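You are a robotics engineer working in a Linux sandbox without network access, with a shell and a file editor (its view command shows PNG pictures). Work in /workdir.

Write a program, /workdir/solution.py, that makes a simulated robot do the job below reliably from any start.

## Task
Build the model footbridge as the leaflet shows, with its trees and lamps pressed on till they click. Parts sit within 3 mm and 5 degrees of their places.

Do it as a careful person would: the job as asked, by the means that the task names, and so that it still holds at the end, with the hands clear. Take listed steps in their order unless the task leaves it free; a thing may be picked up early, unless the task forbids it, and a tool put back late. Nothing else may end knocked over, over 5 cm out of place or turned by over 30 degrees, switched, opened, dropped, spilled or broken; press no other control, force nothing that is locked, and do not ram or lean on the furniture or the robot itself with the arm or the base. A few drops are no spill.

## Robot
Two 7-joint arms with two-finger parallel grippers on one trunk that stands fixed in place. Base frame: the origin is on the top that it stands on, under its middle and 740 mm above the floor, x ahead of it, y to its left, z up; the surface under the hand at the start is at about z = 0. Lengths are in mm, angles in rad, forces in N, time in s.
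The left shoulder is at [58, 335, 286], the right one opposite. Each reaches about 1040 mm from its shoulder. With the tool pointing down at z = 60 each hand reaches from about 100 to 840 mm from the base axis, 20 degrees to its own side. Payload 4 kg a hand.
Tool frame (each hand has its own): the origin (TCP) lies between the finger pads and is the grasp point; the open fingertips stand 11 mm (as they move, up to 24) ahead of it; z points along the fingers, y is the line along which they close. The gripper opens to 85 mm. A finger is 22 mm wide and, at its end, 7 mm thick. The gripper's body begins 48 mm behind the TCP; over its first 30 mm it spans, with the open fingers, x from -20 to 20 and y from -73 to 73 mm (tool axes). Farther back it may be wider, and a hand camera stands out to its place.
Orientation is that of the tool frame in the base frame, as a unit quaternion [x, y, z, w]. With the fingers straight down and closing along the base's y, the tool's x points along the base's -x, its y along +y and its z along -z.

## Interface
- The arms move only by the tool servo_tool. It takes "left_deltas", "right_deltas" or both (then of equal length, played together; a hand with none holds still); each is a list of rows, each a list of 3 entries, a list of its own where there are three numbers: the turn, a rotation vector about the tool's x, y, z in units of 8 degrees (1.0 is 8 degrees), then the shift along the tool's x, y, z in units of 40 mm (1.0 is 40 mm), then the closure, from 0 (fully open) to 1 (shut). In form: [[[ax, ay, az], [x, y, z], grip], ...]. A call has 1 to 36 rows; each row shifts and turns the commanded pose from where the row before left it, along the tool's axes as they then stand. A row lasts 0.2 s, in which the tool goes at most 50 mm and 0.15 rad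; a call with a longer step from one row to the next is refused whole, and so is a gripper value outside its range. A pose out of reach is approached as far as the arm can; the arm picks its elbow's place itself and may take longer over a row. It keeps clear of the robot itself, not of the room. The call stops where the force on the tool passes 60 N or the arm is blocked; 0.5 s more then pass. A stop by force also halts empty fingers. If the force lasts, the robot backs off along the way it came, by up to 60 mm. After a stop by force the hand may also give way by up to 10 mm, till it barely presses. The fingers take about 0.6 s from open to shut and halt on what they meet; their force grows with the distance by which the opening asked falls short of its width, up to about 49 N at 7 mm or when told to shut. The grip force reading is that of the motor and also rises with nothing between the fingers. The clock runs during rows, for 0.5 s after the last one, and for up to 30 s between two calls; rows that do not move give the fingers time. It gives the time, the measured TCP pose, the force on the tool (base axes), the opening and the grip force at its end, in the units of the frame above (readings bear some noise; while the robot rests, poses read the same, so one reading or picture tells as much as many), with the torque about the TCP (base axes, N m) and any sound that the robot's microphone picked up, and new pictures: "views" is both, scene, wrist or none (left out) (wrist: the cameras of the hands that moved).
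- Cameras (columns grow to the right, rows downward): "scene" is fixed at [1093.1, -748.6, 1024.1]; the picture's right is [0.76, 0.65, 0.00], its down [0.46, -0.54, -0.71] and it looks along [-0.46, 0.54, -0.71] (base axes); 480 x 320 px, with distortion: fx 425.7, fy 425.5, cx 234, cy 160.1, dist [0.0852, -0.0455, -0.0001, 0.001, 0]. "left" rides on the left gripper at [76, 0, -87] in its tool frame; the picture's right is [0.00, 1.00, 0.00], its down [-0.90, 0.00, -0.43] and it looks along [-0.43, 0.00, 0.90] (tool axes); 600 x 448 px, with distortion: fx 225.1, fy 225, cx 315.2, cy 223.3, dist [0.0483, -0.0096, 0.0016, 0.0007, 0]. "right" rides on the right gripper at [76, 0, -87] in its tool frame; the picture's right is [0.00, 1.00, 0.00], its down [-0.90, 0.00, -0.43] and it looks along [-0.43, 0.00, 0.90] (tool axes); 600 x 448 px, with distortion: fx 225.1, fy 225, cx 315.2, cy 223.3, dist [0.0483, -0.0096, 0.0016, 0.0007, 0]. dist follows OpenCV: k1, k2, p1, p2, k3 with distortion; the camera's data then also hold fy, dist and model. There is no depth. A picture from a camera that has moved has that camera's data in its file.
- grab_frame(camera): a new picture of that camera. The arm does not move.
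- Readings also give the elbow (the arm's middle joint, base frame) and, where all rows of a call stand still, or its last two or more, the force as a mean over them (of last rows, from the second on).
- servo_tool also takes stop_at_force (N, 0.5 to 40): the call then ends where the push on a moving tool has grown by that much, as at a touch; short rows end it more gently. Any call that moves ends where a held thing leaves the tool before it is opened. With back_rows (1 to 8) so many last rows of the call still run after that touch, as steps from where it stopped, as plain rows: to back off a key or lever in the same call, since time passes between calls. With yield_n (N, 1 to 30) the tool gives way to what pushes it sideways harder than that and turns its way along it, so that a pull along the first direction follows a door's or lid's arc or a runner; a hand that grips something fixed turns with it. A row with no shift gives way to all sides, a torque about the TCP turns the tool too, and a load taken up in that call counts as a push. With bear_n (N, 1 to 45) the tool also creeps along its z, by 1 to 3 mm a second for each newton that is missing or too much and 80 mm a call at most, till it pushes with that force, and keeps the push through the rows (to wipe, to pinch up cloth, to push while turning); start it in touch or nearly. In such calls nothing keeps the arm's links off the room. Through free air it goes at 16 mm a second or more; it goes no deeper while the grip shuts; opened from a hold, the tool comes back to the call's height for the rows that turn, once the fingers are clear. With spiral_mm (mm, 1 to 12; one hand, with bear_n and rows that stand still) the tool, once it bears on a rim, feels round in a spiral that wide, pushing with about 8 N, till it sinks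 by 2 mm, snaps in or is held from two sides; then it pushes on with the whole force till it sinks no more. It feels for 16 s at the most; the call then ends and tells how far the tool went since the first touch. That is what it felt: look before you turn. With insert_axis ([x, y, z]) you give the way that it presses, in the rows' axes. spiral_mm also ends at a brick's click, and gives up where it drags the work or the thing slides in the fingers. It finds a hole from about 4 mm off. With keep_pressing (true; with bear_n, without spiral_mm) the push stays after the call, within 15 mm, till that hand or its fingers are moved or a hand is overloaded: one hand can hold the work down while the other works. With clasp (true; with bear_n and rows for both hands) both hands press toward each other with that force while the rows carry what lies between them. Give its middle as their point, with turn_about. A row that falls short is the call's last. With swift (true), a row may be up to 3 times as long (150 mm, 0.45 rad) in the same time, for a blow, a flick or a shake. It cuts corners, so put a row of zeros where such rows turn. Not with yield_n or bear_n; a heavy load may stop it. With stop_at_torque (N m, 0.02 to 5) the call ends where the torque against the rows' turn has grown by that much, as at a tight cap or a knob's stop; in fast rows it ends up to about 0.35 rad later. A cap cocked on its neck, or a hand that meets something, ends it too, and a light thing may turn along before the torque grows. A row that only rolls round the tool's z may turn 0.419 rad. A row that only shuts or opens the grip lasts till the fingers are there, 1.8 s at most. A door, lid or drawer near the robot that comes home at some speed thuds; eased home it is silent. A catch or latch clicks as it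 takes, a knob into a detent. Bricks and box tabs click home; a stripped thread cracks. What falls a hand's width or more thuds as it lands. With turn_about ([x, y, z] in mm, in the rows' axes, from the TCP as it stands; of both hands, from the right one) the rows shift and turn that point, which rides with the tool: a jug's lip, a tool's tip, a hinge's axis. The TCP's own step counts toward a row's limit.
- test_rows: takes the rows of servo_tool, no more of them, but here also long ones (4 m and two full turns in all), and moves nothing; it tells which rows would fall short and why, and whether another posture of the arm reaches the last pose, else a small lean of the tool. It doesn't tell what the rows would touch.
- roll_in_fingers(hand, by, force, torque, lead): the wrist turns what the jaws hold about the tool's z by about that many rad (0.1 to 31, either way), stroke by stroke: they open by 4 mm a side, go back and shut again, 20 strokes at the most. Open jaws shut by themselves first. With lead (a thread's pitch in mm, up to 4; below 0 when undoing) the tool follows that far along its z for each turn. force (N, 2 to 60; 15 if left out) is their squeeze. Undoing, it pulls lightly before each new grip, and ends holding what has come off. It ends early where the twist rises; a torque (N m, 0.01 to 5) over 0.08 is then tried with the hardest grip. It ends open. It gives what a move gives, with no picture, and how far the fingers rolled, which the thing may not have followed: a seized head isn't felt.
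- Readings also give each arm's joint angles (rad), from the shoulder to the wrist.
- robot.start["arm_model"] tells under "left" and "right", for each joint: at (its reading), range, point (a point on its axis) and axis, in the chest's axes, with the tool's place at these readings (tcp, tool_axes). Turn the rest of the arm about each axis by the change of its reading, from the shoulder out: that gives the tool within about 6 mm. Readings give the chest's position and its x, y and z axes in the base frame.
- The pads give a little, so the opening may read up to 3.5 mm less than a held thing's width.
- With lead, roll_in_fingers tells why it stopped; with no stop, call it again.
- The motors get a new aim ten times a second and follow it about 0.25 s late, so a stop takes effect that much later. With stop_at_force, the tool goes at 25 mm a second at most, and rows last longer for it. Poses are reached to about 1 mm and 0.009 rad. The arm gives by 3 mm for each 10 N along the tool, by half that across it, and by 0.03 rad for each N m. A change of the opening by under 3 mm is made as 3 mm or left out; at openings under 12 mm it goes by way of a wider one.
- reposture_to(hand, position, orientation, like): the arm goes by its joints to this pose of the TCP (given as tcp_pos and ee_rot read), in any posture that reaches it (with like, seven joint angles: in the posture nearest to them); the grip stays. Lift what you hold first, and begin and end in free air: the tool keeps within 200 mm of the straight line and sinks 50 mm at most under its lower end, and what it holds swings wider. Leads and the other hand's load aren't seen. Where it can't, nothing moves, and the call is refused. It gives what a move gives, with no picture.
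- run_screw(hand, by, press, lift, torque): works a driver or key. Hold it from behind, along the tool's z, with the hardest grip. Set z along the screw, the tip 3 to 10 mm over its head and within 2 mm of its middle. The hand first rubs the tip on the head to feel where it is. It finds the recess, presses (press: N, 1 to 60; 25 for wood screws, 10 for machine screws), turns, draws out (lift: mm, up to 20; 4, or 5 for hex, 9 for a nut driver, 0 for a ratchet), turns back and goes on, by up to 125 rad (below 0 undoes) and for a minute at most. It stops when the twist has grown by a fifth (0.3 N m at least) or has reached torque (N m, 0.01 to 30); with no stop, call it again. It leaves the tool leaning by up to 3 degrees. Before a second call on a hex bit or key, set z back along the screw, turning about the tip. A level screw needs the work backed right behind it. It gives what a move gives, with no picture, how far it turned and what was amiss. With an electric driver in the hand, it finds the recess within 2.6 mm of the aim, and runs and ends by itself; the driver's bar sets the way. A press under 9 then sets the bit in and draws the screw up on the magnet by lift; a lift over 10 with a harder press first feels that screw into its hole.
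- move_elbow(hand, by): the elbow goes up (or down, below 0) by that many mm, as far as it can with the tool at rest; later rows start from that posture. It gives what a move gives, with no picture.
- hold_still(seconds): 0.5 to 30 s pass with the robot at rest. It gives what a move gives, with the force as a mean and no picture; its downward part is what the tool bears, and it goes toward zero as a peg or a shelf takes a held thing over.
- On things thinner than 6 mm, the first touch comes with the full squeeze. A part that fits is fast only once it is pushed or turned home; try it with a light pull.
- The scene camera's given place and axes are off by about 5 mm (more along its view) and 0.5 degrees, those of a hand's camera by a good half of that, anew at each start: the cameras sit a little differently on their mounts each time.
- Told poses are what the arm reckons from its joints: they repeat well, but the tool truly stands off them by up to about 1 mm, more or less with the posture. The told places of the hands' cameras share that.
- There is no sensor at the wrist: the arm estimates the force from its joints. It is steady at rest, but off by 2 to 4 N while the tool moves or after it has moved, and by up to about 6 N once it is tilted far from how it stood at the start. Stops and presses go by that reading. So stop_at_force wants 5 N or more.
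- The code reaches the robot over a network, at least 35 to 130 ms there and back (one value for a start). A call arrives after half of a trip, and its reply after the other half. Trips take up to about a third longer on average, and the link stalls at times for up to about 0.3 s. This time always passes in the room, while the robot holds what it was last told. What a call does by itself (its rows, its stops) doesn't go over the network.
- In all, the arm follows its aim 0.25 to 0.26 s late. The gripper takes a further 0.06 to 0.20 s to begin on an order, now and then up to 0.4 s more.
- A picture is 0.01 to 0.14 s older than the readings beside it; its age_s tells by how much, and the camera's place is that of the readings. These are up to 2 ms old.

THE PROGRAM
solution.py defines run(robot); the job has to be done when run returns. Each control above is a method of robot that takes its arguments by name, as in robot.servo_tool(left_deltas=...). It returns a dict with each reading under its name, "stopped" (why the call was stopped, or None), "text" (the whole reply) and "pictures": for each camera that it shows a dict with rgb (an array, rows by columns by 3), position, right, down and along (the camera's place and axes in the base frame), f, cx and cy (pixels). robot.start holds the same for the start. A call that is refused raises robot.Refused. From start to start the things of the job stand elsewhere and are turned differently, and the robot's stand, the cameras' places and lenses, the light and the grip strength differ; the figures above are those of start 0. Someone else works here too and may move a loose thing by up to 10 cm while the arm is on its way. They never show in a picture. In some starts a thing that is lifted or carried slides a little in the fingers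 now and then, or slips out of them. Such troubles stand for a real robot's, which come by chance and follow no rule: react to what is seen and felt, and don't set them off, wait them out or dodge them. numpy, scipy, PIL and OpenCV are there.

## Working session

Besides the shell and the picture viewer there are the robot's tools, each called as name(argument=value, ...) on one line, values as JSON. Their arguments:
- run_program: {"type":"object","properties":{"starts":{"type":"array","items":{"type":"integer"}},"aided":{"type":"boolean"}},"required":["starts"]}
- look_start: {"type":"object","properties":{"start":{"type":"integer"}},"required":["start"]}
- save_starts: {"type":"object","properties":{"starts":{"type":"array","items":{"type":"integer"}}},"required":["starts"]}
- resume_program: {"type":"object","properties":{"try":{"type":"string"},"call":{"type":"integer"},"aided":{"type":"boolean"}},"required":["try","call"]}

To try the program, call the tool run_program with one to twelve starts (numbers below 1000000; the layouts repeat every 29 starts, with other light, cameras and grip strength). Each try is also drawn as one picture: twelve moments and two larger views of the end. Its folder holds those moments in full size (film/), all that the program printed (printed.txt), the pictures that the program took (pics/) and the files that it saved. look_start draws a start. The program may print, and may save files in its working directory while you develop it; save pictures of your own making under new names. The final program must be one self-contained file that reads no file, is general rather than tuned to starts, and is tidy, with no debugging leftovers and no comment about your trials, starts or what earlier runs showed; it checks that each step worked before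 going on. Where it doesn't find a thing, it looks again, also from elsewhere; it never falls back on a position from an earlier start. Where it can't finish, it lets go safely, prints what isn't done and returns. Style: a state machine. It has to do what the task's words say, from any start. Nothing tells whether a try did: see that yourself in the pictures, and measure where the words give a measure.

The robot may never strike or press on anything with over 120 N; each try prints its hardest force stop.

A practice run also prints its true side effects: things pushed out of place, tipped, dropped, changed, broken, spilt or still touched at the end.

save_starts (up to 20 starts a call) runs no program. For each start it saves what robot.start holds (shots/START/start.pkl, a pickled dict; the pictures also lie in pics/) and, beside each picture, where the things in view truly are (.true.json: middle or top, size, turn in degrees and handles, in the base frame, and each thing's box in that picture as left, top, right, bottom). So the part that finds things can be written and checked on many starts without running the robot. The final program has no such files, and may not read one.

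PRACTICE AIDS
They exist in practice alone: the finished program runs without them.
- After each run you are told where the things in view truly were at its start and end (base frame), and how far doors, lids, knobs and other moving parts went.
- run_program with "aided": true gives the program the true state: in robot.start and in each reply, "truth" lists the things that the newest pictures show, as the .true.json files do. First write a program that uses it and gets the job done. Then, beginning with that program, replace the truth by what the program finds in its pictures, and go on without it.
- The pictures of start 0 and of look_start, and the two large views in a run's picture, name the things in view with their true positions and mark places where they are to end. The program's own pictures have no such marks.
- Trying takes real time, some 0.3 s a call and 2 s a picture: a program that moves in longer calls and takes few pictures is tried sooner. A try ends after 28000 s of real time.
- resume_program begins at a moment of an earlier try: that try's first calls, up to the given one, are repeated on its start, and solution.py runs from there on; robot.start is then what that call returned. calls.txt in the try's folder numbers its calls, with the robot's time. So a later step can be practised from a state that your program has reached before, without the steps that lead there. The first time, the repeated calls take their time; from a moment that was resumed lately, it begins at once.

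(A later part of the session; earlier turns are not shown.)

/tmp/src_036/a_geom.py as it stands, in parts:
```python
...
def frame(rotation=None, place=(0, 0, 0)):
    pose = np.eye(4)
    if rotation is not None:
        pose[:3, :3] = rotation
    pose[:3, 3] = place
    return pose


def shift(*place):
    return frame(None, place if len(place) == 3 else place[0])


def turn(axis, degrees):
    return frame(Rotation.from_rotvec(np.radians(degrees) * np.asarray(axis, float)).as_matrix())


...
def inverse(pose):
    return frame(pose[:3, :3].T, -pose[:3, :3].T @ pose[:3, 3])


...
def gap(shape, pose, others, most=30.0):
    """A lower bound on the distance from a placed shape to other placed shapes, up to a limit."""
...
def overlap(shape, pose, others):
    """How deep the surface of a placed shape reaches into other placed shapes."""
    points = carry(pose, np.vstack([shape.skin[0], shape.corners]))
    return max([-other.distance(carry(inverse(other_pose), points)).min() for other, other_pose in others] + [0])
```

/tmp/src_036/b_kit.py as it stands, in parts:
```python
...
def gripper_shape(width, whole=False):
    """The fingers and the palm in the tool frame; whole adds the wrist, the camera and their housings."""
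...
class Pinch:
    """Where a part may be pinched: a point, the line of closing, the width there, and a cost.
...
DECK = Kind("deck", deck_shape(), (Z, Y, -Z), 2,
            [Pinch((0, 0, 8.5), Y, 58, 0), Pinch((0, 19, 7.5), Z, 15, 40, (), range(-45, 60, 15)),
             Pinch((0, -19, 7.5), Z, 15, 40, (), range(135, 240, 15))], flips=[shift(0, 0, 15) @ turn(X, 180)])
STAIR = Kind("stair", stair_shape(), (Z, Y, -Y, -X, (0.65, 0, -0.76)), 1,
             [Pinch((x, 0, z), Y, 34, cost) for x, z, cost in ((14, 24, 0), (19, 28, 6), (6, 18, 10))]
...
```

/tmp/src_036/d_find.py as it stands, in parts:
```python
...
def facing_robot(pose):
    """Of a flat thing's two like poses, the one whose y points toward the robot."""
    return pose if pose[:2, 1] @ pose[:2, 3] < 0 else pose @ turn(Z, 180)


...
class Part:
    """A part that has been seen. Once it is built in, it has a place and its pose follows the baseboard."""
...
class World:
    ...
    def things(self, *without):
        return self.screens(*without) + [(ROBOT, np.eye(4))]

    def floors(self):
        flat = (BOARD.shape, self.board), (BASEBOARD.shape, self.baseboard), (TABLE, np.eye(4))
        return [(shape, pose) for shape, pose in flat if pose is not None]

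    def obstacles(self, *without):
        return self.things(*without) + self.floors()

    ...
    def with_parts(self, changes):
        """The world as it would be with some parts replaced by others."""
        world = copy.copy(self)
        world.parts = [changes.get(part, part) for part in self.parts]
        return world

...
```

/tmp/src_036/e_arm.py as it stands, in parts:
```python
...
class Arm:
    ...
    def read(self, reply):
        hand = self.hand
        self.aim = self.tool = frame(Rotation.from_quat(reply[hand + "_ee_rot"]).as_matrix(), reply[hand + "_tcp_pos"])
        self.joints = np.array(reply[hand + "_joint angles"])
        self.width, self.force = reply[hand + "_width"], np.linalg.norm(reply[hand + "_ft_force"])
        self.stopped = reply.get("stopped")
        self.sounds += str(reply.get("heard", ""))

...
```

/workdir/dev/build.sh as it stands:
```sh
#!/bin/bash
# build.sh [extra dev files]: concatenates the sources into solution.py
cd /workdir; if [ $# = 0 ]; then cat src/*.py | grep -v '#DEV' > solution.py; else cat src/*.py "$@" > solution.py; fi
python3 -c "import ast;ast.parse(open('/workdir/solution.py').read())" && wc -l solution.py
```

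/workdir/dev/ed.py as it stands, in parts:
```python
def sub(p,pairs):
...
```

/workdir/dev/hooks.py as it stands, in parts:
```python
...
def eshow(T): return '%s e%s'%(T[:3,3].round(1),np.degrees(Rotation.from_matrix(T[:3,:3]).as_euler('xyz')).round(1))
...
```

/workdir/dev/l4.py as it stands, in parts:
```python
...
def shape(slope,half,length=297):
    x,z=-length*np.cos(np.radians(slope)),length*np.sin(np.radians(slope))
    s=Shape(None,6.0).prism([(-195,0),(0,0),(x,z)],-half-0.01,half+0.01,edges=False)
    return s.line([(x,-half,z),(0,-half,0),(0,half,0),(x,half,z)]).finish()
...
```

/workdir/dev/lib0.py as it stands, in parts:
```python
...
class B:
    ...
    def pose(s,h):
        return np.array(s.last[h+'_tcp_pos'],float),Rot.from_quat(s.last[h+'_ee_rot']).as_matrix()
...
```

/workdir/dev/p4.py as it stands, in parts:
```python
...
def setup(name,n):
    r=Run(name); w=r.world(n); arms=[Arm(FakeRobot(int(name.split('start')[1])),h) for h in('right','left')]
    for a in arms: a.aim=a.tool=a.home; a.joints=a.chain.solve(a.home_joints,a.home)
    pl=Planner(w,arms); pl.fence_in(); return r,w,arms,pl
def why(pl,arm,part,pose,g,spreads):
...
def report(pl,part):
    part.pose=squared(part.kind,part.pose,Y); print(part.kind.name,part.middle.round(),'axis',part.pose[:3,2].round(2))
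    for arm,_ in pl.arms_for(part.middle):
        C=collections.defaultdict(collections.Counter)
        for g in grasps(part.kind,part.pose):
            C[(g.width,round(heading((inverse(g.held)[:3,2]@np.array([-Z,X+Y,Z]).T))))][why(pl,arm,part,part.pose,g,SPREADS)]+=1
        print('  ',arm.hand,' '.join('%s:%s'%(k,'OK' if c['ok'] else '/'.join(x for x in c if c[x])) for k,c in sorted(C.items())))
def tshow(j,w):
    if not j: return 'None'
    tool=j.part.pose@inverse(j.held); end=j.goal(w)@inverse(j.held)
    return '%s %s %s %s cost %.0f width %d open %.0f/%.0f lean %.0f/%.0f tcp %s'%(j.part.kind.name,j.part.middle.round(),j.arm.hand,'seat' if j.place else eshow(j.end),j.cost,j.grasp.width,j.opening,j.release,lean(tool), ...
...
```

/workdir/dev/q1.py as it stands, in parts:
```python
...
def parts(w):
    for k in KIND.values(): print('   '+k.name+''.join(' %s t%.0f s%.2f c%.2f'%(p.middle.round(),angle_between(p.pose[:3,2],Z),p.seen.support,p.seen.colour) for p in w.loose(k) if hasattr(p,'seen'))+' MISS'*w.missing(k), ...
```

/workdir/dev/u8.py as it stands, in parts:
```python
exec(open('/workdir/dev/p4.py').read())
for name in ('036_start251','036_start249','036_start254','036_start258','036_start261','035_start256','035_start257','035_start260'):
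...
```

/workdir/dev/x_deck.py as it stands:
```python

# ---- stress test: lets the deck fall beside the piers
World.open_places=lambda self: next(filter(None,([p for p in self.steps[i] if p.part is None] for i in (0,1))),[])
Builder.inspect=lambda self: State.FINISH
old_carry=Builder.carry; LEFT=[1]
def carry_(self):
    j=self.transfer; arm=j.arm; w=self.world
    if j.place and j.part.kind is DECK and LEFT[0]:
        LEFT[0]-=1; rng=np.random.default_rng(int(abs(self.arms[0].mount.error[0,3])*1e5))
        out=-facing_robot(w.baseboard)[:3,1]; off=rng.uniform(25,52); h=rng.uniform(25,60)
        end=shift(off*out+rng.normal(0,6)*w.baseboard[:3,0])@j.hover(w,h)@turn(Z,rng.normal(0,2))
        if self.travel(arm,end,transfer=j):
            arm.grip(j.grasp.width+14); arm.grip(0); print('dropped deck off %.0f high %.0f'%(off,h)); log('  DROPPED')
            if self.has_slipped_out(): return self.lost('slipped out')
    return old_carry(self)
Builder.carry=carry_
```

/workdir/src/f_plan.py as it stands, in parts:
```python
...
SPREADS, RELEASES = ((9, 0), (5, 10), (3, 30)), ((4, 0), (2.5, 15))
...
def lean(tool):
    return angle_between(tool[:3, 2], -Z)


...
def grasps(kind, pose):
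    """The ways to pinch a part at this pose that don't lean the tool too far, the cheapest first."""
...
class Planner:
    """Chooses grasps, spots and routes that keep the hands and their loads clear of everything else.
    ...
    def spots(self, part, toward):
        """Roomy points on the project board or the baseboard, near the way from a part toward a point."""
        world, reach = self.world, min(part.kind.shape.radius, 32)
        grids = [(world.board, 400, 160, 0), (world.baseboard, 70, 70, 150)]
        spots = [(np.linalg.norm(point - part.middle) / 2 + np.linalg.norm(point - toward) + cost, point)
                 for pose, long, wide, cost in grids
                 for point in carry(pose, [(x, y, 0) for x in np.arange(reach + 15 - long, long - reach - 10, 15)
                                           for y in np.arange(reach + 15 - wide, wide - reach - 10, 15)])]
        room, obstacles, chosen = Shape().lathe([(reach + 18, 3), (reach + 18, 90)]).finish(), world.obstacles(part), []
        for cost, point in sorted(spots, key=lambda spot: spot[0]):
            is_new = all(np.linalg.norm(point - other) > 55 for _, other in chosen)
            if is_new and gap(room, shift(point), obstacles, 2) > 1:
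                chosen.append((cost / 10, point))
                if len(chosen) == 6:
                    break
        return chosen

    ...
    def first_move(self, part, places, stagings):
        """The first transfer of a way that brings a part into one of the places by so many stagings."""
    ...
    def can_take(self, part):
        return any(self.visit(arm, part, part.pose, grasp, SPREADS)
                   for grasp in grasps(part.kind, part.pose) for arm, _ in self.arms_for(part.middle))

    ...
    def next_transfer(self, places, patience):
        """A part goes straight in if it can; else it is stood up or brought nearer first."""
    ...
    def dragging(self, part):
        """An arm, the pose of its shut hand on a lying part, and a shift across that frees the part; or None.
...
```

```bash
cd /workdir && cat > dev/u7.py <<'EOF'
exec(open('/workdir/dev/p4.py').read())
r,w,arms,pl=setup('037_start254',999); w.parts=[p for p in w.parts if p.kind is not DECK]
T=shift(551.9,-61.9,27.6)@frame(Rotation.from_euler('xyz',[162.5,-0.1,-89.3],degrees=True).as_matrix())@shift(-DECK.shape.middle)
d=Part(DECK,T); w.parts.append(d)
print('baseboard',eshow(w.baseboard),'leaflet',eshow(w.leaflet)); print('deck in bench',eshow(inverse(facing_robot(w.baseboard))@T))
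report(pl,d)
for g in grasps(DECK,d.pose):
    if g.width==58 and lean(d.pose@inverse(g.held))<19:
        tool=d.pose@inverse(g.held); print(round(lean(tool)),inverse(g.held)[:3,3],[why(pl,a,d,d.pose,g,SPREADS) for a in arms],gap(gripper_shape(58,True),tool,w.floors(),5),[gap(gripper_shape(58+2*s,True),tool,w.floors(),5) for s in (3,5,9)],gap(gripper_shape(58,True),tool,w.things(d),9))
print('overlap',overlap(DECK.shape,T,w.obstacles(d)))
for pat in (1,4):
    pl.patience=pat; t0=time.time(); j=pl.first_move(d,w.steps[1],1); print(pat,tshow(j,w),time.time()-t0)
print(pl.dragging(d))
for L in (10,16,25,50):
    m=Part(DECK,shift(L,0,0)@T); print(L,Planner(w.with_parts({d:m}),arms).can_take(m),overlap(DECK.shape,m.pose,w.obstacles(d)))
EOF
python3 dev/u7.py
```

```text
baseboard [454.61 -70.11  27.91] e[-0.23  0.01 90.04] leaflet [304.44 -34.99   0.  ] e[-0.   -0.    1.83]
deck in bench [  8.17 -99.58   6.44] e[ 162.27   -0.08 -179.34]
deck [552. -62.  28.] axis [-0.3  -0.01 -0.95]
   right (58, -165):floor (58, -150):floor (58, -135):floor (58, -120):floor (58, 120):ik (58, 135):ik (58, 150):ik (58, 165):ik/floor (58, 180):floor
   left (58, -165):ik (58, -150):ik (58, -135):ik (58, -120):ik (58, 120):floor (58, 135):floor (58, 150):floor (58, 165):floor (58, 180):floor
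18 [-0.    0.   -0.07] ['floor', 'floor'] -6.827915237127552 [np.float64(-6.361623642146338), np.float64(-5.933842235654712), np.float64(-4.768707617389627)] 9
18 [-0.    0.   -0.07] ['floor', 'floor'] -6.827915237127552 [np.float64(-6.361623642146338), np.float64(-5.933842235654712), np.float64(-4.768707617389627)] 9
18 [-0.    0.   -5.07] ['floor', 'floor'] -2.059374399781383 [np.float64(-1.5930828048001686), np.float64(-1.165301398308543), np.float64(-0.00016678004345749287)] 9
18 [-0.    0.   -5.07] ['floor', 'floor'] -2.059374399781383 [np.float64(-1.5930828048001686), np.float64(-1.165301398308543), np.float64(-0.00016678004345749287)] 9
18 [-0.    0.   -8.07] ['floor', 'floor'] 0.8017501026263538 [np.float64(1.2680416976075684), np.float64(1.695823104099194), np.float64(2.8609577223642795)] 9
18 [-0.    0.   -8.07] ['floor', 'floor'] 0.8017501026263538 [np.float64(1.2680416976075684), np.float64(1.695823104099194), np.float64(2.8609577223642795)] 9
overlap 0.4751553119823626
1 None 3.0895354747772217
4 None 3.201000213623047
None
10 False 0.47540616464038976
16 False 0.4755566762352057
25 False 0.4757824436274305
50 False 0.47640957527250016
```

```bash
cd /workdir && python3 - <<'EOF'
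exec(open('/workdir/dev/ed.py').read())
sub('src/b_kit.py',[('''            [Pinch((0, 0, 8.5), Y, 58, 0), Pinch((0, 19, 7.5), Z, 15, 40, (), range(-45, 60, 15)),
             Pinch((0, -19, 7.5), Z, 15, 40, (), range(135, 240, 15))], flips=[shift(0, 0, 15) @ turn(X, 180)])
''','''            [Pinch((0, 0, 8.5), Y, 58, 0), Pinch((0, 0, 12), Y, 58, 45, angles=(0,)),
             Pinch((0, 0, 3), Y, 58, 30, (), (180,)), Pinch((0, 19, 7.5), Z, 15, 40, (), range(-45, 60, 15)),
             Pinch((0, -19, 7.5), Z, 15, 40, (), range(135, 240, 15))], flips=[shift(0, 0, 15) @ turn(X, 180)])
''')])
EOF
python3 dev/u7.py; cat > dev/u9.py <<'EOF'
exec(open('/workdir/dev/p4.py').read())
r,w,arms,pl=setup('036_start251',999); w.parts=[p for p in w.parts if p.kind is not DECK]
T=shift(488.5,-75,30.5)@frame(Rotation.from_euler('xyz',[156.8,0.1,-90],degrees=True).as_matrix())@shift(-DECK.shape.middle)
d=Part(DECK,T); w.parts.append(d); print(tshow(pl.next_transfer(w.steps[1],1),w)); p=pl.dragging(d); print(p and (p[0].hand,eshow(p[1]),p[2]))
EOF
python3 dev/u9.py
```

```text
baseboard [454.61 -70.11  27.91] e[-0.23  0.01 90.04] leaflet [304.44 -34.99   0.  ] e[-0.   -0.    1.83]
deck in bench [  8.17 -99.58   6.44] e[ 162.27   -0.08 -179.34]
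deck [552. -62.  28.] axis [-0.3  -0.01 -0.95]
   right (58, -180):OK (58, -165):floor (58, -150):floor (58, -135):floor (58, -120):floor (58, 120):ik (58, 135):ik (58, 150):ik (58, 165):ik/floor (58, 180):floor
   left (58, -180):OK (58, -165):ik (58, -150):ik (58, -135):ik (58, -120):ik (58, 120):floor (58, 135):floor (58, 150):floor (58, 165):floor (58, 180):floor
18 [-0.    0.   -0.07] ['floor', 'floor'] -6.827915237127552 [np.float64(-6.361623642146338), np.float64(-5.933842235654712), np.float64(-4.768707617389627)] 9
18 [-0.    0.   -0.07] ['floor', 'floor'] -6.827915237127552 [np.float64(-6.361623642146338), np.float64(-5.933842235654712), np.float64(-4.768707617389627)] 9
18 [-0.    0.   -5.07] ['floor', 'floor'] -2.059374399781383 [np.float64(-1.5930828048001686), np.float64(-1.165301398308543), np.float64(-0.00016678004345749287)] 9
18 [-0.    0.   -5.07] ['floor', 'floor'] -2.059374399781383 [np.float64(-1.5930828048001686), np.float64(-1.165301398308543), np.float64(-0.00016678004345749287)] 9
18 [-0.    0.   -8.07] ['floor', 'floor'] 0.8017501026263538 [np.float64(1.2680416976075684), np.float64(1.695823104099194), np.float64(2.8609577223642795)] 9
18 [-0.    0.   -8.07] ['floor', 'floor'] 0.8017501026263538 [np.float64(1.2680416976075684), np.float64(1.695823104099194), np.float64(2.8609577223642795)] 9
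18 [ 0.    0.   -5.57] ['floor', 'floor'] -1.5825203160467005 [np.float64(-1.116228721065486), np.float64(-0.6884473145738639), np.float64(0.47668730369122514)] 9
18 [ 0.    0.   -5.57] ['floor', 'floor'] -1.5825203160467005 [np.float64(-1.116228721065486), np.float64(-0.6884473145738639), np.float64(0.47668730369122514)] 9
18 [  0.     0.   -10.57] ['ok', 'ok'] 3.1860205212994934 [np.float64(3.652312116280708), np.float64(4.08009352277233), 5] 9
18 [  0.     0.   -10.57] ['ok', 'ok'] 3.1860205212994934 [np.float64(3.652312116280708), np.float64(4.08009352277233), 5] 9
18 [  0.     0.   -13.57] ['ok', 'ok'] 5 [5, 5, 5] 9
18 [  0.     0.   -13.57] ['ok', 'ok'] 5 [5, 5, 5] 9
overlap 0.4751553119823626
1 deck [552. -62.  28.] right [403.22 -70.14  68.19] e[-149.77   -0.01  -89.96] cost 117 width 58 open 76/66 lean 18/30 tcp [  0.   0. -11.] 3.6434004306793213
4 deck [552. -62.  28.] right [403.22 -70.14  68.19] e[-149.77   -0.01  -89.96] cost 117 width 58 open 76/66 lean 18/30 tcp [  0.   0. -11.] 3.8753392696380615
(<__main__.Arm object at 0x7faca6de5400>, array([[  0.91,   0.01,  -0.42, 524.86],
       [  0.01,  -1.  ,  -0.  , -62.2 ],
       [ -0.42,  -0.  ,  -0.91,  70.67],
       [  0.  ,   0.  ,   0.  ,   1.  ]]), array([27.  ,  0.32, -0.  ]))
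10 True 0.47540616464038976
16 True 0.4755566762352057
25 True 0.4757824436274305
50 True 0.47640957527250016
deck [488. -75.  30.] right [353.43 -70.09  68.88] e[-150.      0.3   -90.03] cost 118 width 58 open 76/66 lean 23/30 tcp [  0.   0. -11.]
('right', '[463.23 -75.03  76.2 ] e[180.    25.     0.04]', array([27.  ,  0.02, -0.  ]))
```

```bash
cd /workdir && dev/build.sh dev/hooks.py dev/x_deck.py && awk 'length>120' src/*.py | head
```

```text
2588 solution.py
```

run_program(starts=[254,249,259,248])

```text
start 254: the program ran to its end; ended at 872 s after 941 calls; force stops 0; side effects: none; picture: runs/038_start254/film.png
truly, at the start (base frame, mm): bridge baseboard middle [455.0, -70.0, 25.0], turned 90.0 degrees; bridge deck middle [610.0, -70.0, 20.0], turned 90.0 degrees; bridge pier middle [514.0, 180.0, 36.0], turned -112.0 degrees; bridge stair middle [341.0, 267.0, 32.0], turned -9.0 degrees; bridge truss middle [505.0, -380.0, 55.0], turned 180.0 degrees; bridge pier middle [576.0, 294.0, 36.0], turned -97.0 degrees; bridge stair middle [354.0, 339.0, 34.0], turned 149.0 degrees; bridge truss middle [505.0, -435.0, 55.0], turned 180.0 degrees; cross beam middle [409.0, -329.0, 17.0], turned -58.0 degrees; cross beam middle [651.0, -320.0, 17.0], turned 41.0 degrees; cross beam middle [478.0, -323.0, 17.0], turned 49.0 degrees; model street lamp middle [625.0, 105.0, 54.0], turned 90.0 degrees; model tree middle [478.0, 371.0, 15.0], turned 51.0 degrees; model street lamp middle [625.0, 160.0, 54.0], turned 90.0 degrees; model tree middle [670.0, 378.0, 15.0], turned 21.0 degrees; bridge leaflet middle [212.0, -38.0, 133.0], turned 92.0 degrees
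truly, at the end (base frame, mm): bridge baseboard middle [455.0, -70.0, 25.0], turned 90.0 degrees; bridge deck middle [388.0, -64.0, 36.0], turned 86.0 degrees; bridge pier middle [455.0, 35.0, 52.0], turned 90.0 degrees; bridge stair middle [341.0, 267.0, 32.0], turned -9.0 degrees; bridge truss middle [505.0, -380.0, 55.0], turned 180.0 degrees; bridge pier middle [456.0, -175.0, 52.0], turned 90.0 degrees; bridge stair middle [353.0, 339.0, 33.0], turned 148.0 degrees; bridge truss middle [505.0, -435.0, 55.0], turned 180.0 degrees; cross beam middle [409.0, -329.0, 17.0], turned -58.0 degrees; cross beam middle [651.0, -320.0, 17.0], turned 41.0 degrees; cross beam middle [478.0, -323.0, 17.0], turned 49.0 degrees; model street lamp middle [625.0, 105.0, 54.0], turned 90.0 degrees; model tree middle [478.0, 371.0, 15.0], turned 51.0 degrees; model street lamp middle [625.0, 160.0, 54.0], turned 90.0 degrees; model tree middle [670.0, 378.0, 15.0], turned 21.0 degrees; orange t-shirt middle [180.0, -544.0, 39.0], its own corners (two of the hem, then the upper outer ends) [[185.0, -463.0, 6.0], [203.0, -539.0, 5.0], [82.0, -560.0, 5.0], [253.0, -483.0, 7.0]], the middle of its top edge [127.0, -636.0, 6.0], 17% lying open
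Setback: the pier stood on a rim
Setback: the deck slipped out
dropped deck off 40 high 54
Setback: the deck slipped out
Setback: no deck is to be had
Setback: no deck is to be had
Setback: no deck is to be had
Setback: the deck didn't stay
Setback: the deck stood on a rim
Setback: the deck stood on a rim
Setback: the deck stood on a rim
Setback: the deck stood on a rim
Setback: the deck stood on a rim
Setback: the deck stood on a rim
Setback: the deck stood on a rim
Setback: the deck stood on a rim
Not in place: deck, stair, stair, truss, truss, cross beam, cross beam, cross beam, tree, tree, lamp, lamp
views 84 calls 211 cpu 254

start 249: the program ran to its end; ended at 867 s after 413 calls; force stops 0; side effects: none; picture: runs/038_start249/film.png
truly, at the start (base frame, mm): bridge baseboard middle [459.0, -164.0, 25.0], turned 90.0 degrees; bridge deck middle [614.0, -165.0, 20.0], turned 90.0 degrees; bridge pier middle [529.0, 101.0, 36.0], turned 90.0 degrees; bridge stair middle [545.0, 277.0, 17.0], turned -4.0 degrees; bridge truss middle [508.0, -474.0, 55.0], turned 180.0 degrees; bridge pier middle [555.0, 162.0, 36.0], turned -173.0 degrees; bridge stair middle [416.0, 223.0, 38.0], turned -60.0 degrees; bridge truss middle [508.0, -529.0, 55.0], turned 180.0 degrees; cross beam middle [670.0, -460.0, 17.0], turned 178.0 degrees; cross beam middle [572.0, -327.0, 17.0], turned 116.0 degrees; cross beam middle [608.0, -425.0, 17.0], turned 90.0 degrees; model street lamp middle [629.0, 10.0, 54.0], turned 90.0 degrees; model tree middle [447.0, 136.0, 27.0], turned 62.0 degrees; model street lamp middle [629.0, 65.0, 54.0], turned 90.0 degrees; model tree middle [345.0, 99.0, 18.0], turned -160.0 degrees; bridge project board middle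 [529.0, -164.0, 11.0], turned 90.0 degrees
truly, at the end (base frame, mm): bridge baseboard middle [459.0, -164.0, 25.0], turned 90.0 degrees; bridge deck middle [458.0, -164.0, 72.0], turned -90.0 degrees; bridge pier middle [458.0, -269.0, 52.0], turned 90.0 degrees; bridge stair middle [545.0, 277.0, 17.0], turned -4.0 degrees; bridge truss middle [508.0, -474.0, 55.0], turned 180.0 degrees; bridge pier middle [459.0, -60.0, 52.0], turned 90.0 degrees; bridge stair middle [416.0, 223.0, 38.0], turned -60.0 degrees; bridge truss middle [508.0, -529.0, 55.0], turned 180.0 degrees; cross beam middle [670.0, -460.0, 17.0], turned 178.0 degrees; cross beam middle [572.0, -327.0, 17.0], turned 116.0 degrees; cross beam middle [608.0, -425.0, 17.0], turned 90.0 degrees; model street lamp middle [629.0, 10.0, 54.0], turned 90.0 degrees; model tree middle [445.0, 138.0, 27.0], turned 139.0 degrees; model street lamp middle [629.0, 65.0, 54.0], turned 90.0 degrees; model tree middle [345.0, 100.0, 18.0], turned -172.0 degrees; orange t-shirt middle [180.0, -644.0, 39.0], its own corners (two of the hem, then the upper outer ends) [[185.0, -563.0, 6.0], [203.0, -639.0, 5.0], [82.0, -660.0, 5.0], [253.0, -583.0, 7.0]], the middle of its top edge [128.0, -736.0, 6.0], 17% lying open
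Setback: things have moved
Setback: things have moved
Setback: things have moved
Setback: things have moved
Setback: things have moved
Setback: things have moved
dropped deck off 37 high 53
Setback: the deck slipped out
Setback: no deck is to be had
Setback: no deck is to be had
Setback: the deck isn't where it was
Setback: the deck slid in the fingers
Setback: the deck was missed
Not in place: stair, stair, truss, truss, cross beam, cross beam, cross beam, tree, tree, lamp, lamp
views 99 calls 209 cpu 251

start 259: the program ran to its end; ended at 306 s after 163 calls; force stops 0; side effects: none; picture: runs/038_start259/film.png
truly, at the start (base frame, mm): bridge baseboard middle [455.0, -70.0, 25.0], turned 90.0 degrees; bridge deck middle [610.0, -70.0, 20.0], turned 90.0 degrees; bridge pier middle [525.0, 195.0, 36.0], turned 90.0 degrees; bridge stair middle [415.0, 253.0, 38.0], turned 77.0 degrees; bridge truss middle [505.0, -380.0, 55.0], turned -180.0 degrees; bridge pier middle [550.0, 278.0, 36.0], turned 168.0 degrees; bridge stair middle [315.0, 331.0, 17.0], turned -77.0 degrees; bridge truss middle [505.0, -435.0, 55.0], turned -180.0 degrees; cross beam middle [672.0, -228.0, 17.0], turned -109.0 degrees; cross beam middle [678.0, -359.0, 17.0], turned -156.0 degrees; cross beam middle [516.0, -302.0, 17.0], turned -88.0 degrees; model street lamp middle [625.0, 105.0, 54.0], turned 90.0 degrees; model tree middle [547.0, 460.0, 15.0], turned 75.0 degrees; model street lamp middle [625.0, 160.0, 54.0], turned 90.0 degrees; model tree middle [643.0, 279.0, 27.0], turned 36.0 degrees; bridge leaflet middle [217.0, -3.0, 133.0], turned 81.0 degrees
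truly, at the end (base frame, mm): bridge baseboard middle [455.0, -70.0, 25.0], turned 90.0 degrees; bridge deck middle [456.0, -69.0, 72.0], turned 90.0 degrees; bridge pier middle [456.0, 35.0, 52.0], turned 90.0 degrees; bridge stair middle [415.0, 253.0, 38.0], turned 77.0 degrees; bridge truss middle [505.0, -380.0, 55.0], turned -180.0 degrees; bridge pier middle [455.0, -175.0, 52.0], turned 90.0 degrees; bridge stair middle [315.0, 331.0, 17.0], turned -77.0 degrees; bridge truss middle [505.0, -435.0, 55.0], turned -180.0 degrees; cross beam middle [672.0, -228.0, 17.0], turned -109.0 degrees; cross beam middle [678.0, -359.0, 17.0], turned -156.0 degrees; cross beam middle [516.0, -302.0, 17.0], turned -88.0 degrees; model street lamp middle [625.0, 105.0, 54.0], turned 90.0 degrees; model tree middle [547.0, 460.0, 15.0], turned 75.0 degrees; model street lamp middle [625.0, 160.0, 54.0], turned 90.0 degrees; model tree middle [641.0, 281.0, 27.0], turned 124.0 degrees; orange t-shirt middle [180.0, -544.0, 39.0], its own corners (two of the hem, then the upper outer ends) [[185.0, -463.0, 6.0], [203.0, -539.0, 5.0], [82.0, -560.0, 5.0], [253.0, -483.0, 7.0]], the middle of its top edge [128.0, -636.0, 6.0], 17% lying open
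dropped deck off 48 high 34
Setback: the deck slipped out
Not in place: stair, stair, truss, truss, cross beam, cross beam, cross beam, tree, tree, lamp, lamp
views 41 calls 85 cpu 119

start 248: the program ran to its end; ended at 706 s after 847 calls; force stops 0; side effects: none; picture: runs/038_start248/film.png
truly, at the start (base frame, mm): bridge baseboard middle [455.0, -70.0, 25.0], turned 90.0 degrees; bridge deck middle [610.0, -70.0, 20.0], turned 90.0 degrees; bridge pier middle [547.0, 186.0, 36.0], turned -144.0 degrees; bridge stair middle [368.0, 236.0, 38.0], turned -68.0 degrees; bridge truss middle [505.0, -380.0, 55.0], turned -180.0 degrees; bridge pier middle [482.0, 289.0, 36.0], turned -168.0 degrees; bridge stair middle [415.0, 344.0, 34.0], turned 127.0 degrees; bridge truss middle [505.0, -435.0, 55.0], turned -180.0 degrees; cross beam middle [676.0, -278.0, 17.0], turned -145.0 degrees; cross beam middle [589.0, -306.0, 17.0], turned 163.0 degrees; cross beam middle [405.0, -347.0, 17.0], turned -73.0 degrees; model street lamp middle [625.0, 105.0, 54.0], turned 90.0 degrees; model tree middle [473.0, 221.0, 27.0], turned -153.0 degrees; model street lamp middle [625.0, 160.0, 54.0], turned 90.0 degrees; model tree middle [665.0, 245.0, 27.0], turned 74.0 degrees; bridge project board middle [525.0, -70.0, 11.0], turned 90.0 degrees
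truly, at the end (base frame, mm): bridge baseboard middle [455.0, -70.0, 25.0], turned 90.0 degrees; bridge deck middle [455.0, -70.0, 72.0], turned -90.0 degrees; bridge pier middle [455.0, -175.0, 52.0], turned 90.0 degrees; bridge stair middle [368.0, 236.0, 38.0], turned -68.0 degrees; bridge truss middle [505.0, -380.0, 55.0], turned -180.0 degrees; bridge pier middle [455.0, 35.0, 52.0], turned 90.0 degrees; bridge stair middle [415.0, 344.0, 34.0], turned 127.0 degrees; bridge truss middle [505.0, -435.0, 55.0], turned -180.0 degrees; cross beam middle [676.0, -278.0, 17.0], turned -145.0 degrees; cross beam middle [589.0, -306.0, 17.0], turned 163.0 degrees; cross beam middle [405.0, -347.0, 17.0], turned -73.0 degrees; model street lamp middle [625.0, 105.0, 54.0], turned 90.0 degrees; model tree middle [473.0, 221.0, 27.0], turned -153.0 degrees; model street lamp middle [625.0, 160.0, 54.0], turned 90.0 degrees; model tree middle [665.0, 245.0, 27.0], turned 74.0 degrees; orange t-shirt middle [180.0, -544.0, 39.0], its own corners (two of the hem, then the upper outer ends) [[185.0, -463.0, 6.0], [203.0, -539.0, 5.0], [82.0, -560.0, 5.0], [253.0, -483.0, 7.0]], the middle of its top edge [128.0, -636.0, 6.0], 17% lying open
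Setback: the pier stood on a rim
dropped deck off 52 high 44
Setback: the deck slipped out
Setback: no deck is to be had
Setback: no deck is to be had
Setback: no deck is to be had
Setback: the deck didn't stay
Not in place: stair, stair, truss, truss, cross beam, cross beam, cross beam, tree, tree, lamp, lamp
views 66 calls 144 cpu 264
```

```bash
cd /workdir && grep "plan.* \|part deck\|refit\|DRAG\|SETBACK\|hold:" runs/038_start254/log.txt | cut -c1-170 | head -70
```

```text
  part deck [610.2 -69.8  19.5] [ -0.   -0.  -90.1] 0.77 c0.90
  plan pier [515. 179.  36.] left place 0 cost 10 width 30 open 48/38 lean 0/0 cam 158/-0 tcp in part [ 0.    0.   36.74]
  hold: from planned [-0.07  0.18  0.16] r[ 0.18  0.05 -0.17] support 0.68
  hold: from planned [-0.08  0.23  0.16] r[0.34 0.16 0.07] support 0.71
  refit pier [105.   -0.5  -0.1] e[  0.1   0.4 179.8] support 0.76
  plan pier [577. 293.  36.] left place 1 cost 13 width 30 open 48/38 lean 0/0 cam 173/-0 tcp in part [ 0.    0.   36.74]
  hold: from planned [-0.55  0.04  1.5 ] r[-0.21 -0.1  -0.14] support 0.77
  hold: from planned [-0.82  0.1   1.58] r[-0.05  0.2   0.02] support 0.72
  SETBACK the pier stood on a rim
  hold: from planned [-0.84  0.11  1.58] r[-0.04  0.33  0.04] support 0.72
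  refit pier [-105.1   -0.5    0.3] e[   0.2   -0.  -179.9] support 0.61
  plan deck [610. -70.  20.] right place 2 cost 18 width 58 open 76/66 lean 0/0 cam 90/90 tcp in part [ 0.    0.   22.07]
  hold: from planned [-0.18  0.03  0.69] r[-0.03  0.17  0.02] support 0.65
  SETBACK the deck slipped out
  part deck [609.4 -69.5  19.5] [ -0.  -0. -90.] 0.69 c0.92
  plan deck [609. -70.  20.] right place 2 cost 18 width 58 open 76/66 lean 0/0 cam 90/90 tcp in part [ 0.    0.   22.07]
  hold: from planned [-0.42  0.05  0.33] r[ 0.12 -0.02 -0.12] support 0.65
  SETBACK the deck slipped out
  part deck [556.5 -79.8  19.5] [180.   -0.  -90.1] 0.74 c0.93
  SETBACK no deck is to be had
  part deck [556.4 -79.5  19.5] [180.   -0.  -90.2] 0.79 c0.97
  DRAG ('right', '[525.7 -79.4  53.6] e[180.  -25.  179.8]', array([27.  , -0.09, -0.  ]))
  SETBACK no deck is to be had
  part deck [584.3 -80.   19.5] [-180.    -0.   -90.3] 0.75 c0.99
  plan deck [584. -80.  20.] right place [403.5 -71.2  67.9] e[-149.8   -0.3  -90. ] cost 101 width 58 open 76/66 lean 0/30 cam 90/90 tcp in part [-0.    0.   -8.07]
  hold: from planned [ 0.16  0.11 -0.47] r[0.1  0.13 0.05] support 0.79
  hold: from planned [ 0.05  0.15 -0.67] r[0.2  0.13 0.07] support 0.93
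  refit deck [ 0.4 52.6 40.4] e[-149.8    1.2 -179.7] support 0.48
  SETBACK no deck is to be had
  part deck [406.6 -70.6  53.9] [133.   -0.   90.1] 0.68 c0.98
  plan deck [407. -71.  54.] right place [429.8 -69.7  51.2] e[ 55.   0. 150.] cost 101 width 15 open 33/23 lean 43/35 cam 90/150 tcp in part [ 0.   32.47  7.5 ]
  hold: from planned [-0.34  0.17  0.42] r[-0.35 -0.11  0.04] support 0.90
  hold: from planned [-0.3   0.13  0.6 ] r[-0.37 -0.33  0.07] support 0.86
  refit deck [ 1.6 25.  23.7] e[54.8 -0.3 60. ] support 0.2
  SETBACK the deck didn't stay
  part deck [439.4 -82.6  35.2] [  2.2  -0.  152.6] 0.62 c0.86
  plan deck [439. -83.  35.] right place 2 cost 16 width 58 open 76/66 lean 2/0 cam -27/-90 tcp in part [ 0.    0.   22.07]
  hold: from planned [0.09 0.14 0.91] r[ 0.2  -0.1   0.05] support 0.71
  hold: from planned [0.1  0.14 0.99] r[ 0.18 -0.11  0.06] support 0.67
  refit pier [105.   -0.5  -0.1] e[-0.1 -0.4 -0.2] support None
  refit pier [-105.1   -0.5    0.3] e[-0.2  0.   0.1] support None
  SETBACK the deck stood on a rim
  hold: from planned [0.09 0.17 1.03] r[ 0.27 -0.15  0.04] support 0.66
  refit pier [105.   -0.5  -0.1] e[-0.1 -0.4 -0.2] support None
  refit pier [-105.1   -0.5    0.3] e[-0.2  0.   0.1] support None
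  SETBACK the deck stood on a rim
  hold: from planned [0.1  0.2  1.25] r[ 0.4  -0.17  0.02] support 0.67
  refit pier [105.   -0.5  -0.1] e[-0.1 -0.4 -0.2] support None
  refit pier [-105.1   -0.5    0.3] e[-0.2  0.   0.1] support None
  SETBACK the deck stood on a rim
  hold: from planned [0.14 0.17 1.29] r[ 0.38 -0.46  0.04] support 0.62
  refit deck [   7.4 -123.2  -16.8] e[ 0.4 -0.1 -0.2] support 0.66
  plan deck [578. -63.  19.] right place 2 cost 18 width 58 open 76/66 lean 0/0 cam -90/-90 tcp in part [ 0.    0.   22.07]
  hold: from planned [0.4  0.15 0.3 ] r[ 0.29 -0.32  0.02] support 0.61
  hold: from planned [0.4  0.18 0.5 ] r[ 0.35 -0.35  0.02] support 0.67
  refit pier [105.   -0.5  -0.1] e[-0.1 -0.4 -0.2] support None
  refit pier [-105.1   -0.5    0.3] e[-0.2  0.   0.1] support None
  SETBACK the deck stood on a rim
  hold: from planned [0.41 0.17 0.6 ] r[ 0.33 -0.38  0.03] support 0.66
  refit pier [105.   -0.5  -0.1] e[-0.1 -0.4 -0.2] support None
  refit pier [-105.1   -0.5    0.3] e[-0.2  0.   0.1] support None
  SETBACK the deck stood on a rim
  hold: from planned [0.41 0.19 1.1 ] r[ 0.39 -0.45 -0.02] support 0.67
  refit pier [105.   -0.5  -0.1] e[-0.1 -0.4 -0.2] support None
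  refit pier [-105.1   -0.5    0.3] e[-0.2  0.   0.1] support None
  SETBACK the deck stood on a rim
  hold: from planned [0.39 0.21 1.17] r[ 0.47 -0.41 -0.01] support 0.61
  refit deck [   7.4 -123.2  -16.5] e[ 0.6 -0.2  0.3] support 0.65
  plan deck [578. -63.  19.] right place 2 cost 18 width 58 open 76/66 lean 1/0 cam -90/-90 tcp in part [ 0.    0.   22.07]
  hold: from planned [0.36 0.07 0.43] r[-0.07  0.05  0.03] support 0.60
```

```bash
cd /workdir && grep -v "^  t[0-9]" runs/038_start249/log.txt | cut -c1-170 | sed -n 20,130p
```

```text
  view 16 left
  view 17 left
  view 18 left
  view 19 left
  calibrate True 9 [-0.49  0.09  2.7 ] r[ 0.28 -0.23  0.17] [ 458.7 -164.9   28. ] e[-0.   0.  89.8]
  bench True [ 528.8 -164.6   12. ] e[ 0.   0.  89.8] [ 324.9 -182.7    0. ] e[-0.  -0.   2.4] [-592.  584. -196.  464.]
  part deck [ 614.  -165.    19.5] [ 0.   0.  89.6] 0.58 c0.89
  part truss [ 508.3 -528.7   54.7] [  -0.     0.  -179.8] 0.57 c0.84
  part truss [ 508.1 -473.4   54.7] [0.  0.  0.1] 0.55 c0.87
  part pier [529.4 100.3  36.1] [-0.  -0.  89.7] 0.73 c0.65
  part pier [555.6 162.2  36.1] [-0.  -0.   6.8] 0.76 c0.63
  part stair [416.7 222.8  37.5] [  0.  -0. -60.] 0.66 c0.93
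  part stair [545.8 276.7  17. ] [-90.   -0.   -4.3] 0.74 c0.90
  part tree [447.5 136.   27.2] [ 90.  -89.5 -40.8] 0.79 c0.79
  part tree [345.6  99.3  17.7] [ 124.2  -73.7 -102.6] 0.77 c0.76
  part cross beam [ 571.7 -325.4   16.5] [  0.   -0.  -63.6] 0.63 c0.86
  part cross beam [ 608.  -423.4   17. ] [-179.3    2.9   89.9] 0.64 c0.88
  part cross beam [ 670.7 -457.5   16.5] [ -0.    0.  177.9] 0.59 c0.84
  part lamp [629.1   9.8  54. ] [   0.     0.  -116.4] 0.67 c0.48
  part lamp [629.4  64.9  54. ] [ -0.   -0.  121.3] 0.70 c0.39
  cpu 98 s
STEADY
  way onto board None
  way onto board None
CHOOSE
  plan pier [556. 162.  36.] left place 0 cost 10 width 30 open 48/38 lean 0/0 cam 97/-0 tcp in part [ 0.    0.   36.74]
  cpu 3 s
APPROACH
  view 20 left
  settle: change 0.4 0.2 support 0.71 321
  settle: change 2.2 0.2 support 0.71 321
  settle: change 1.9 0.2 support 0.71 321
GRASP
  view 21 left
  hold: from planned [ 0.27  0.17 -0.39] r[ 0.03 -0.38 -0.05] support 0.63
CARRY
ALIGN
  view 22 left
  slide: best 0.61 held 0.62 [-0.77  0.03  0.35] r[0.01 0.89 0.01] 
  hold: from planned [-0.32  0.17 -0.12] r[ 0.05 -0.01 -0.1 ] support 0.67
  baseboard [ 458.2 -165.    28.3] e[-0.3  0.1 89.7] support 0.70 1287
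SEAT
RELEASE
CHECK
  view 23 left
  baseboard [ 458.5 -164.9   28.2] e[-0.3  0.1 89.8] support 0.73 1737
  view 24 left
  baseboard [ 458.3 -164.3   27.9] e[-0.   0.1 89.7] support 0.76 1287
  refit pier [104.8  -0.2  -0.2] e[  -0.3    0.2 -179.8] support 0.71
CHOOSE
  plan pier [529. 100.  36.] right place 1 cost 11 width 30 open 48/38 lean 0/0 cam 180/180 tcp in part [ 0.    0.   36.74]
  cpu 3 s
APPROACH
  view 25 right
  settle: change 1.7 0.3 support 0.55 316
  settle: change 3.0 0.2 support 0.55 316
  settle: change 2.2 0.3 support 0.55 316
  FORGET tree [447. 136.  27.]
  SETBACK things have moved
CHOOSE
SEARCH
  view 26 left
  view 27 left
  view 28 left
  view 29 left
  part deck [ 614.  -165.    19.5] [ 0.   0.  89.6] 0.58 c0.89
  part truss [ 508.3 -528.7   54.7] [  -0.     0.  -179.8] 0.57 c0.84
  part truss [ 508.1 -473.4   54.7] [0.  0.  0.1] 0.55 c0.87
  part pier [527.8 100.8  36.1] [-0. -0. 90.] 0.73 c0.65
  part stair [416.7 222.8  37.5] [  0.  -0. -60.] 0.66 c0.93
  part stair [545.8 276.7  17. ] [-90.   -0.   -4.3] 0.74 c0.90
  part tree [345.6  99.3  17.7] [-180.   -80.9 -159.5] 0.77 c0.76
  part cross beam [ 571.7 -325.4   16.5] [  0.   -0.  -63.6] 0.63 c0.86
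  part cross beam [ 608.  -423.4   17. ] [ -0.7  -2.9 -90.1] 0.64 c0.88
  part cross beam [ 670.7 -457.5   16.5] [ -0.    0.  177.9] 0.59 c0.84
  part lamp [629.1   9.8  54. ] [-0.  -0.  89.8] 0.67 c0.48
  part lamp [629.4  64.9  54. ] [ 0.  -0.  89.8] 0.70 c0.39
  part tree [445.6 137.4  27.2] [-90.  -88.1 139.1] 0.80 c0.86
CHOOSE
  plan pier [528. 101.  36.] right place 1 cost 11 width 30 open 48/38 lean 0/0 cam -180/180 tcp in part [ 0.    0.   36.74]
  cpu 3 s
APPROACH
  view 30 right
  settle: change 0.1 0.1 support 0.56 325
  settle: change 2.0 0.1 support 0.56 325
  settle: change 2.0 0.2 support 0.56 327
  FORGET stair [417. 223.  38.]
  SETBACK things have moved
CHOOSE
SEARCH
  view 31 left
  view 32 left
  view 33 left
  view 34 left
  part deck [ 614.  -165.    19.5] [ 0.   0.  89.6] 0.58 c0.89
  part truss [ 508.3 -528.7   54.7] [  -0.     0.  -179.8] 0.57 c0.84
  part truss [ 508.1 -473.4   54.7] [0.  0.  0.1] 0.55 c0.87
  part pier [527.9 100.8  36.1] [ 0.  -0.  89.9] 0.73 c0.65
  part stair [545.8 276.7  17. ] [-90.   -0.   -4.3] 0.74 c0.90
  part tree [345.6  99.3  17.7] [-180.   -80.9 -159.5] 0.77 c0.76
  part cross beam [ 571.7 -325.4   16.5] [  0.   -0.  -63.6] 0.63 c0.86
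  part cross beam [ 608.  -423.4   17. ] [ -0.7  -2.9 -90.1] 0.64 c0.88
  part cross beam [ 670.7 -457.5   16.5] [ -0.    0.  177.9] 0.59 c0.84
  part lamp [629.1   9.8  54. ] [-0.  -0.  89.8] 0.67 c0.48
  part lamp [629.4  64.9  54. ] [ 0.  -0.  89.8] 0.70 c0.39
  part tree [445.6 137.4  27.2] [ 180.   -90.  -130.9] 0.80 c0.86
  part stair [416.9 222.4  37.5] [  0.   -0.  -60.1] 0.69 c0.91
CHOOSE
  plan pier [528. 101.  36.] right place 1 cost 11 width 30 open 48/38 lean 0/0 cam 180/180 tcp in part [ 0.    0.   36.74]
APPROACH
  view 35 right
```

```bash
cd /workdir && grep -n "SETBACK the deck stood" runs/038_start254/log.txt | head -3; L=$(grep -n "SETBACK the deck stood" runs/038_start254/log.txt | head -1 | cut -d: -f1); sed -n $((L-22)),$((L+28))p runs/038_start254/log.txt | cut -c1-220; grep -n "baseboard \[" runs/038_start254/log.txt | cut -c1-120
```

```text
1036:  SETBACK the deck stood on a rim
1049:  SETBACK the deck stood on a rim
1062:  SETBACK the deck stood on a rim
GRASP
  t651.8 r tcp[438.8 -82.4  81.1] w76.3 g0 F[ 2. -2.  0.]  
  t654.0 r tcp[438.6 -82.6  50. ] w76.3 g0 F[ 1. -1.  1.]  
  t655.0 r tcp[438.6 -82.5  50.1] w61.1 g0 F[ 1. -1.  1.]  
  t656.4 r tcp[438.5 -82.5  50.9] w56.7 g36 F[ 1. -1.  4.]  
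  view 67 right
  hold: from planned [0.09 0.14 0.91] r[ 0.2  -0.1   0.05] support 0.71
  t658.1 r tcp[438.4 -82.3  71.3] w56.7 g36 F[ 0. -1. -1.]  
CARRY
  t661.6 r tcp[455.  -71.2 134.4] w56.7 g36 F[ 2.  1. -1.]  
  t663.5 r tcp[455.5 -71.5 112.1] w56.7 g36 F[ 1. -1.  1.]  
ALIGN
  view 68 right
  slide: best 0.82 held 0.82 [ 0. -0. -0.] r[0. 0. 0.] 
  hold: from planned [0.1  0.14 0.99] r[ 0.18 -0.11  0.06] support 0.67
  baseboard [454.9 -70.   27.8] e[-0.   0.1 90. ] support 0.81 546
  refit pier [105.   -0.5  -0.1] e[-0.1 -0.4 -0.2] support None
  refit pier [-105.1   -0.5    0.3] e[-0.2  0.   0.1] support None
  t665.5 r tcp[455.1 -70.  101.5] w56.7 g36 F[ 1. -1. -2.] off [-0.22 -0.11 14.64] 0.20  
SEAT
  t667.3 r tcp[455.4 -69.4  98.6] w56.7 g36 F[ 1. -0. -0.] off [ 0.51 -0.47 11.74] 0.22 stopped in row 6 (right hand): touch 
  t669.1 r tcp[454.8 -70.4 112.7] w56.7 g36 F[ 0.  1. -1.] off [-0.51  0.12 25.84] 0.22  
  SETBACK the deck stood on a rim
ALIGN
  view 69 right
  slide: best 0.82 held 0.82 [ 0. -0. -0.] r[0. 0. 0.] 
  hold: from planned [0.09 0.17 1.03] r[ 0.27 -0.15  0.04] support 0.66
  baseboard [454.7 -69.9  27.7] e[-0.1  0.  89.9] support 0.81 573
  refit pier [105.   -0.5  -0.1] e[-0.1 -0.4 -0.2] support None
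  refit pier [-105.1   -0.5    0.3] e[-0.2  0.   0.1] support None
  t671.1 r tcp[454.4 -69.6 102.4] w56.7 g36 F[ 1. -0. -0.] off [ 0.28  0.23 15.6 ] 0.43  
SEAT
  t672.9 r tcp[454.8 -69.5  98.7] w56.7 g36 F[ 1. -1.  1.] off [ 0.38 -0.17 11.9 ] 0.43 stopped in row 6 (right hand): touch 
  t690.1 r tcp[456.9 -69.7  99.2] w56.7 g36 F[-0.  2.  7.] off [ 0.22 -2.3  12.39] 0.69  {'the right tool went since the first touch': [2.3, -0.1, 0.3]}
  t691.9 r tcp[456.6 -72.1 108.7] w56.7 g36 F[ 2. -0. -2.] off [-2.22 -2.05 21.89] 0.38  
  SETBACK the deck stood on a rim
ALIGN
  view 70 right
  slide: best 0.80 held 0.80 [ 0. -0. -0.] r[0. 0. 0.] 
  hold: from planned [0.1  0.2  1.25] r[ 0.4  -0.17  0.02] support 0.67
  baseboard [454.9 -70.   28. ] e[-0.1  0.1 90. ] support 0.81 558
  refit pier [105.   -0.5  -0.1] e[-0.1 -0.4 -0.2] support None
  refit pier [-105.1   -0.5    0.3] e[-0.2  0.   0.1] support None
  t693.6 r tcp[455.3 -69.3 102.2] w56.7 g36 F[ 1. -0. -2.] off [ 0.46 -0.27 14.87] 0.27  
SEAT
  t695.4 r tcp[455.2 -69.1  99.1] w56.7 g36 F[1. 0. 0.] off [ 0.83 -0.13 11.77] 0.32 stopped in row 6 (right hand): touch 
  t712.6 r tcp[455.6 -68.4  99.1] w56.7 g36 F[ 0. -3.  8.] off [ 1.4  -0.53 11.77] 0.77  {'the right tool went since the first touch': [0.1, 0.9, 0.0]}
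  t714.4 r tcp[455.7 -67.6 109.7] w56.7 g36 F[ 2. -1. -1.] off [ 2.15 -0.68 22.37] 0.34  
  SETBACK the deck stood on a rim
SET_ASIDE
CARRY
88:  baseboard [454.9 -71.3  28.5] e[-0.4  0.1 89.8] support 0.70 1323
98:  baseboard [455.3 -71.6  28.5] e[-0.4  0.2 89.9] support 0.75 1797
101:  baseboard [455.2 -71.1  27.8] e[-0.1  0.2 89.9] support 0.77 1284
128:  baseboard [455.1 -71.1  27.9] e[-0.3  0.1 89.9] support 0.70 1398
138:  baseboard [455.  -71.2  27.9] e[-0.2  0.2 90. ] support 0.71 1401
148:  baseboard [454.9 -71.4  27.6] e[-0.2  0.3 90. ] support 0.74 1725
151:  baseboard [455.  -71.2  28.1] e[-0.   0.  89.9] support 0.76 1902
1029:  baseboard [454.9 -70.   27.8] e[-0.   0.1 90. ] support 0.81 546
1041:  baseboard [454.7 -69.9  27.7] e[-0.1  0.  89.9] support 0.81 573
1054:  baseboard [454.9 -70.   28. ] e[-0.1  0.1 90. ] support 0.81 558
1105:  baseboard [454.6 -69.9  27.7] e[-0.  -0.  89.9] support 0.81 567
1117:  baseboard [454.6 -70.   27.8] e[-0.1 -0.1 89.9] support 0.81 555
1130:  baseboard [455.  -70.   27.9] e[-0.1  0.1 90. ] support 0.82 546
1181:  baseboard [454.9 -69.9  27.7] e[-0.1  0.  90. ] support 0.81 573
1193:  baseboard [454.8 -69.8  27.9] e[-0.1 -0.  90. ] support 0.82 573
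```

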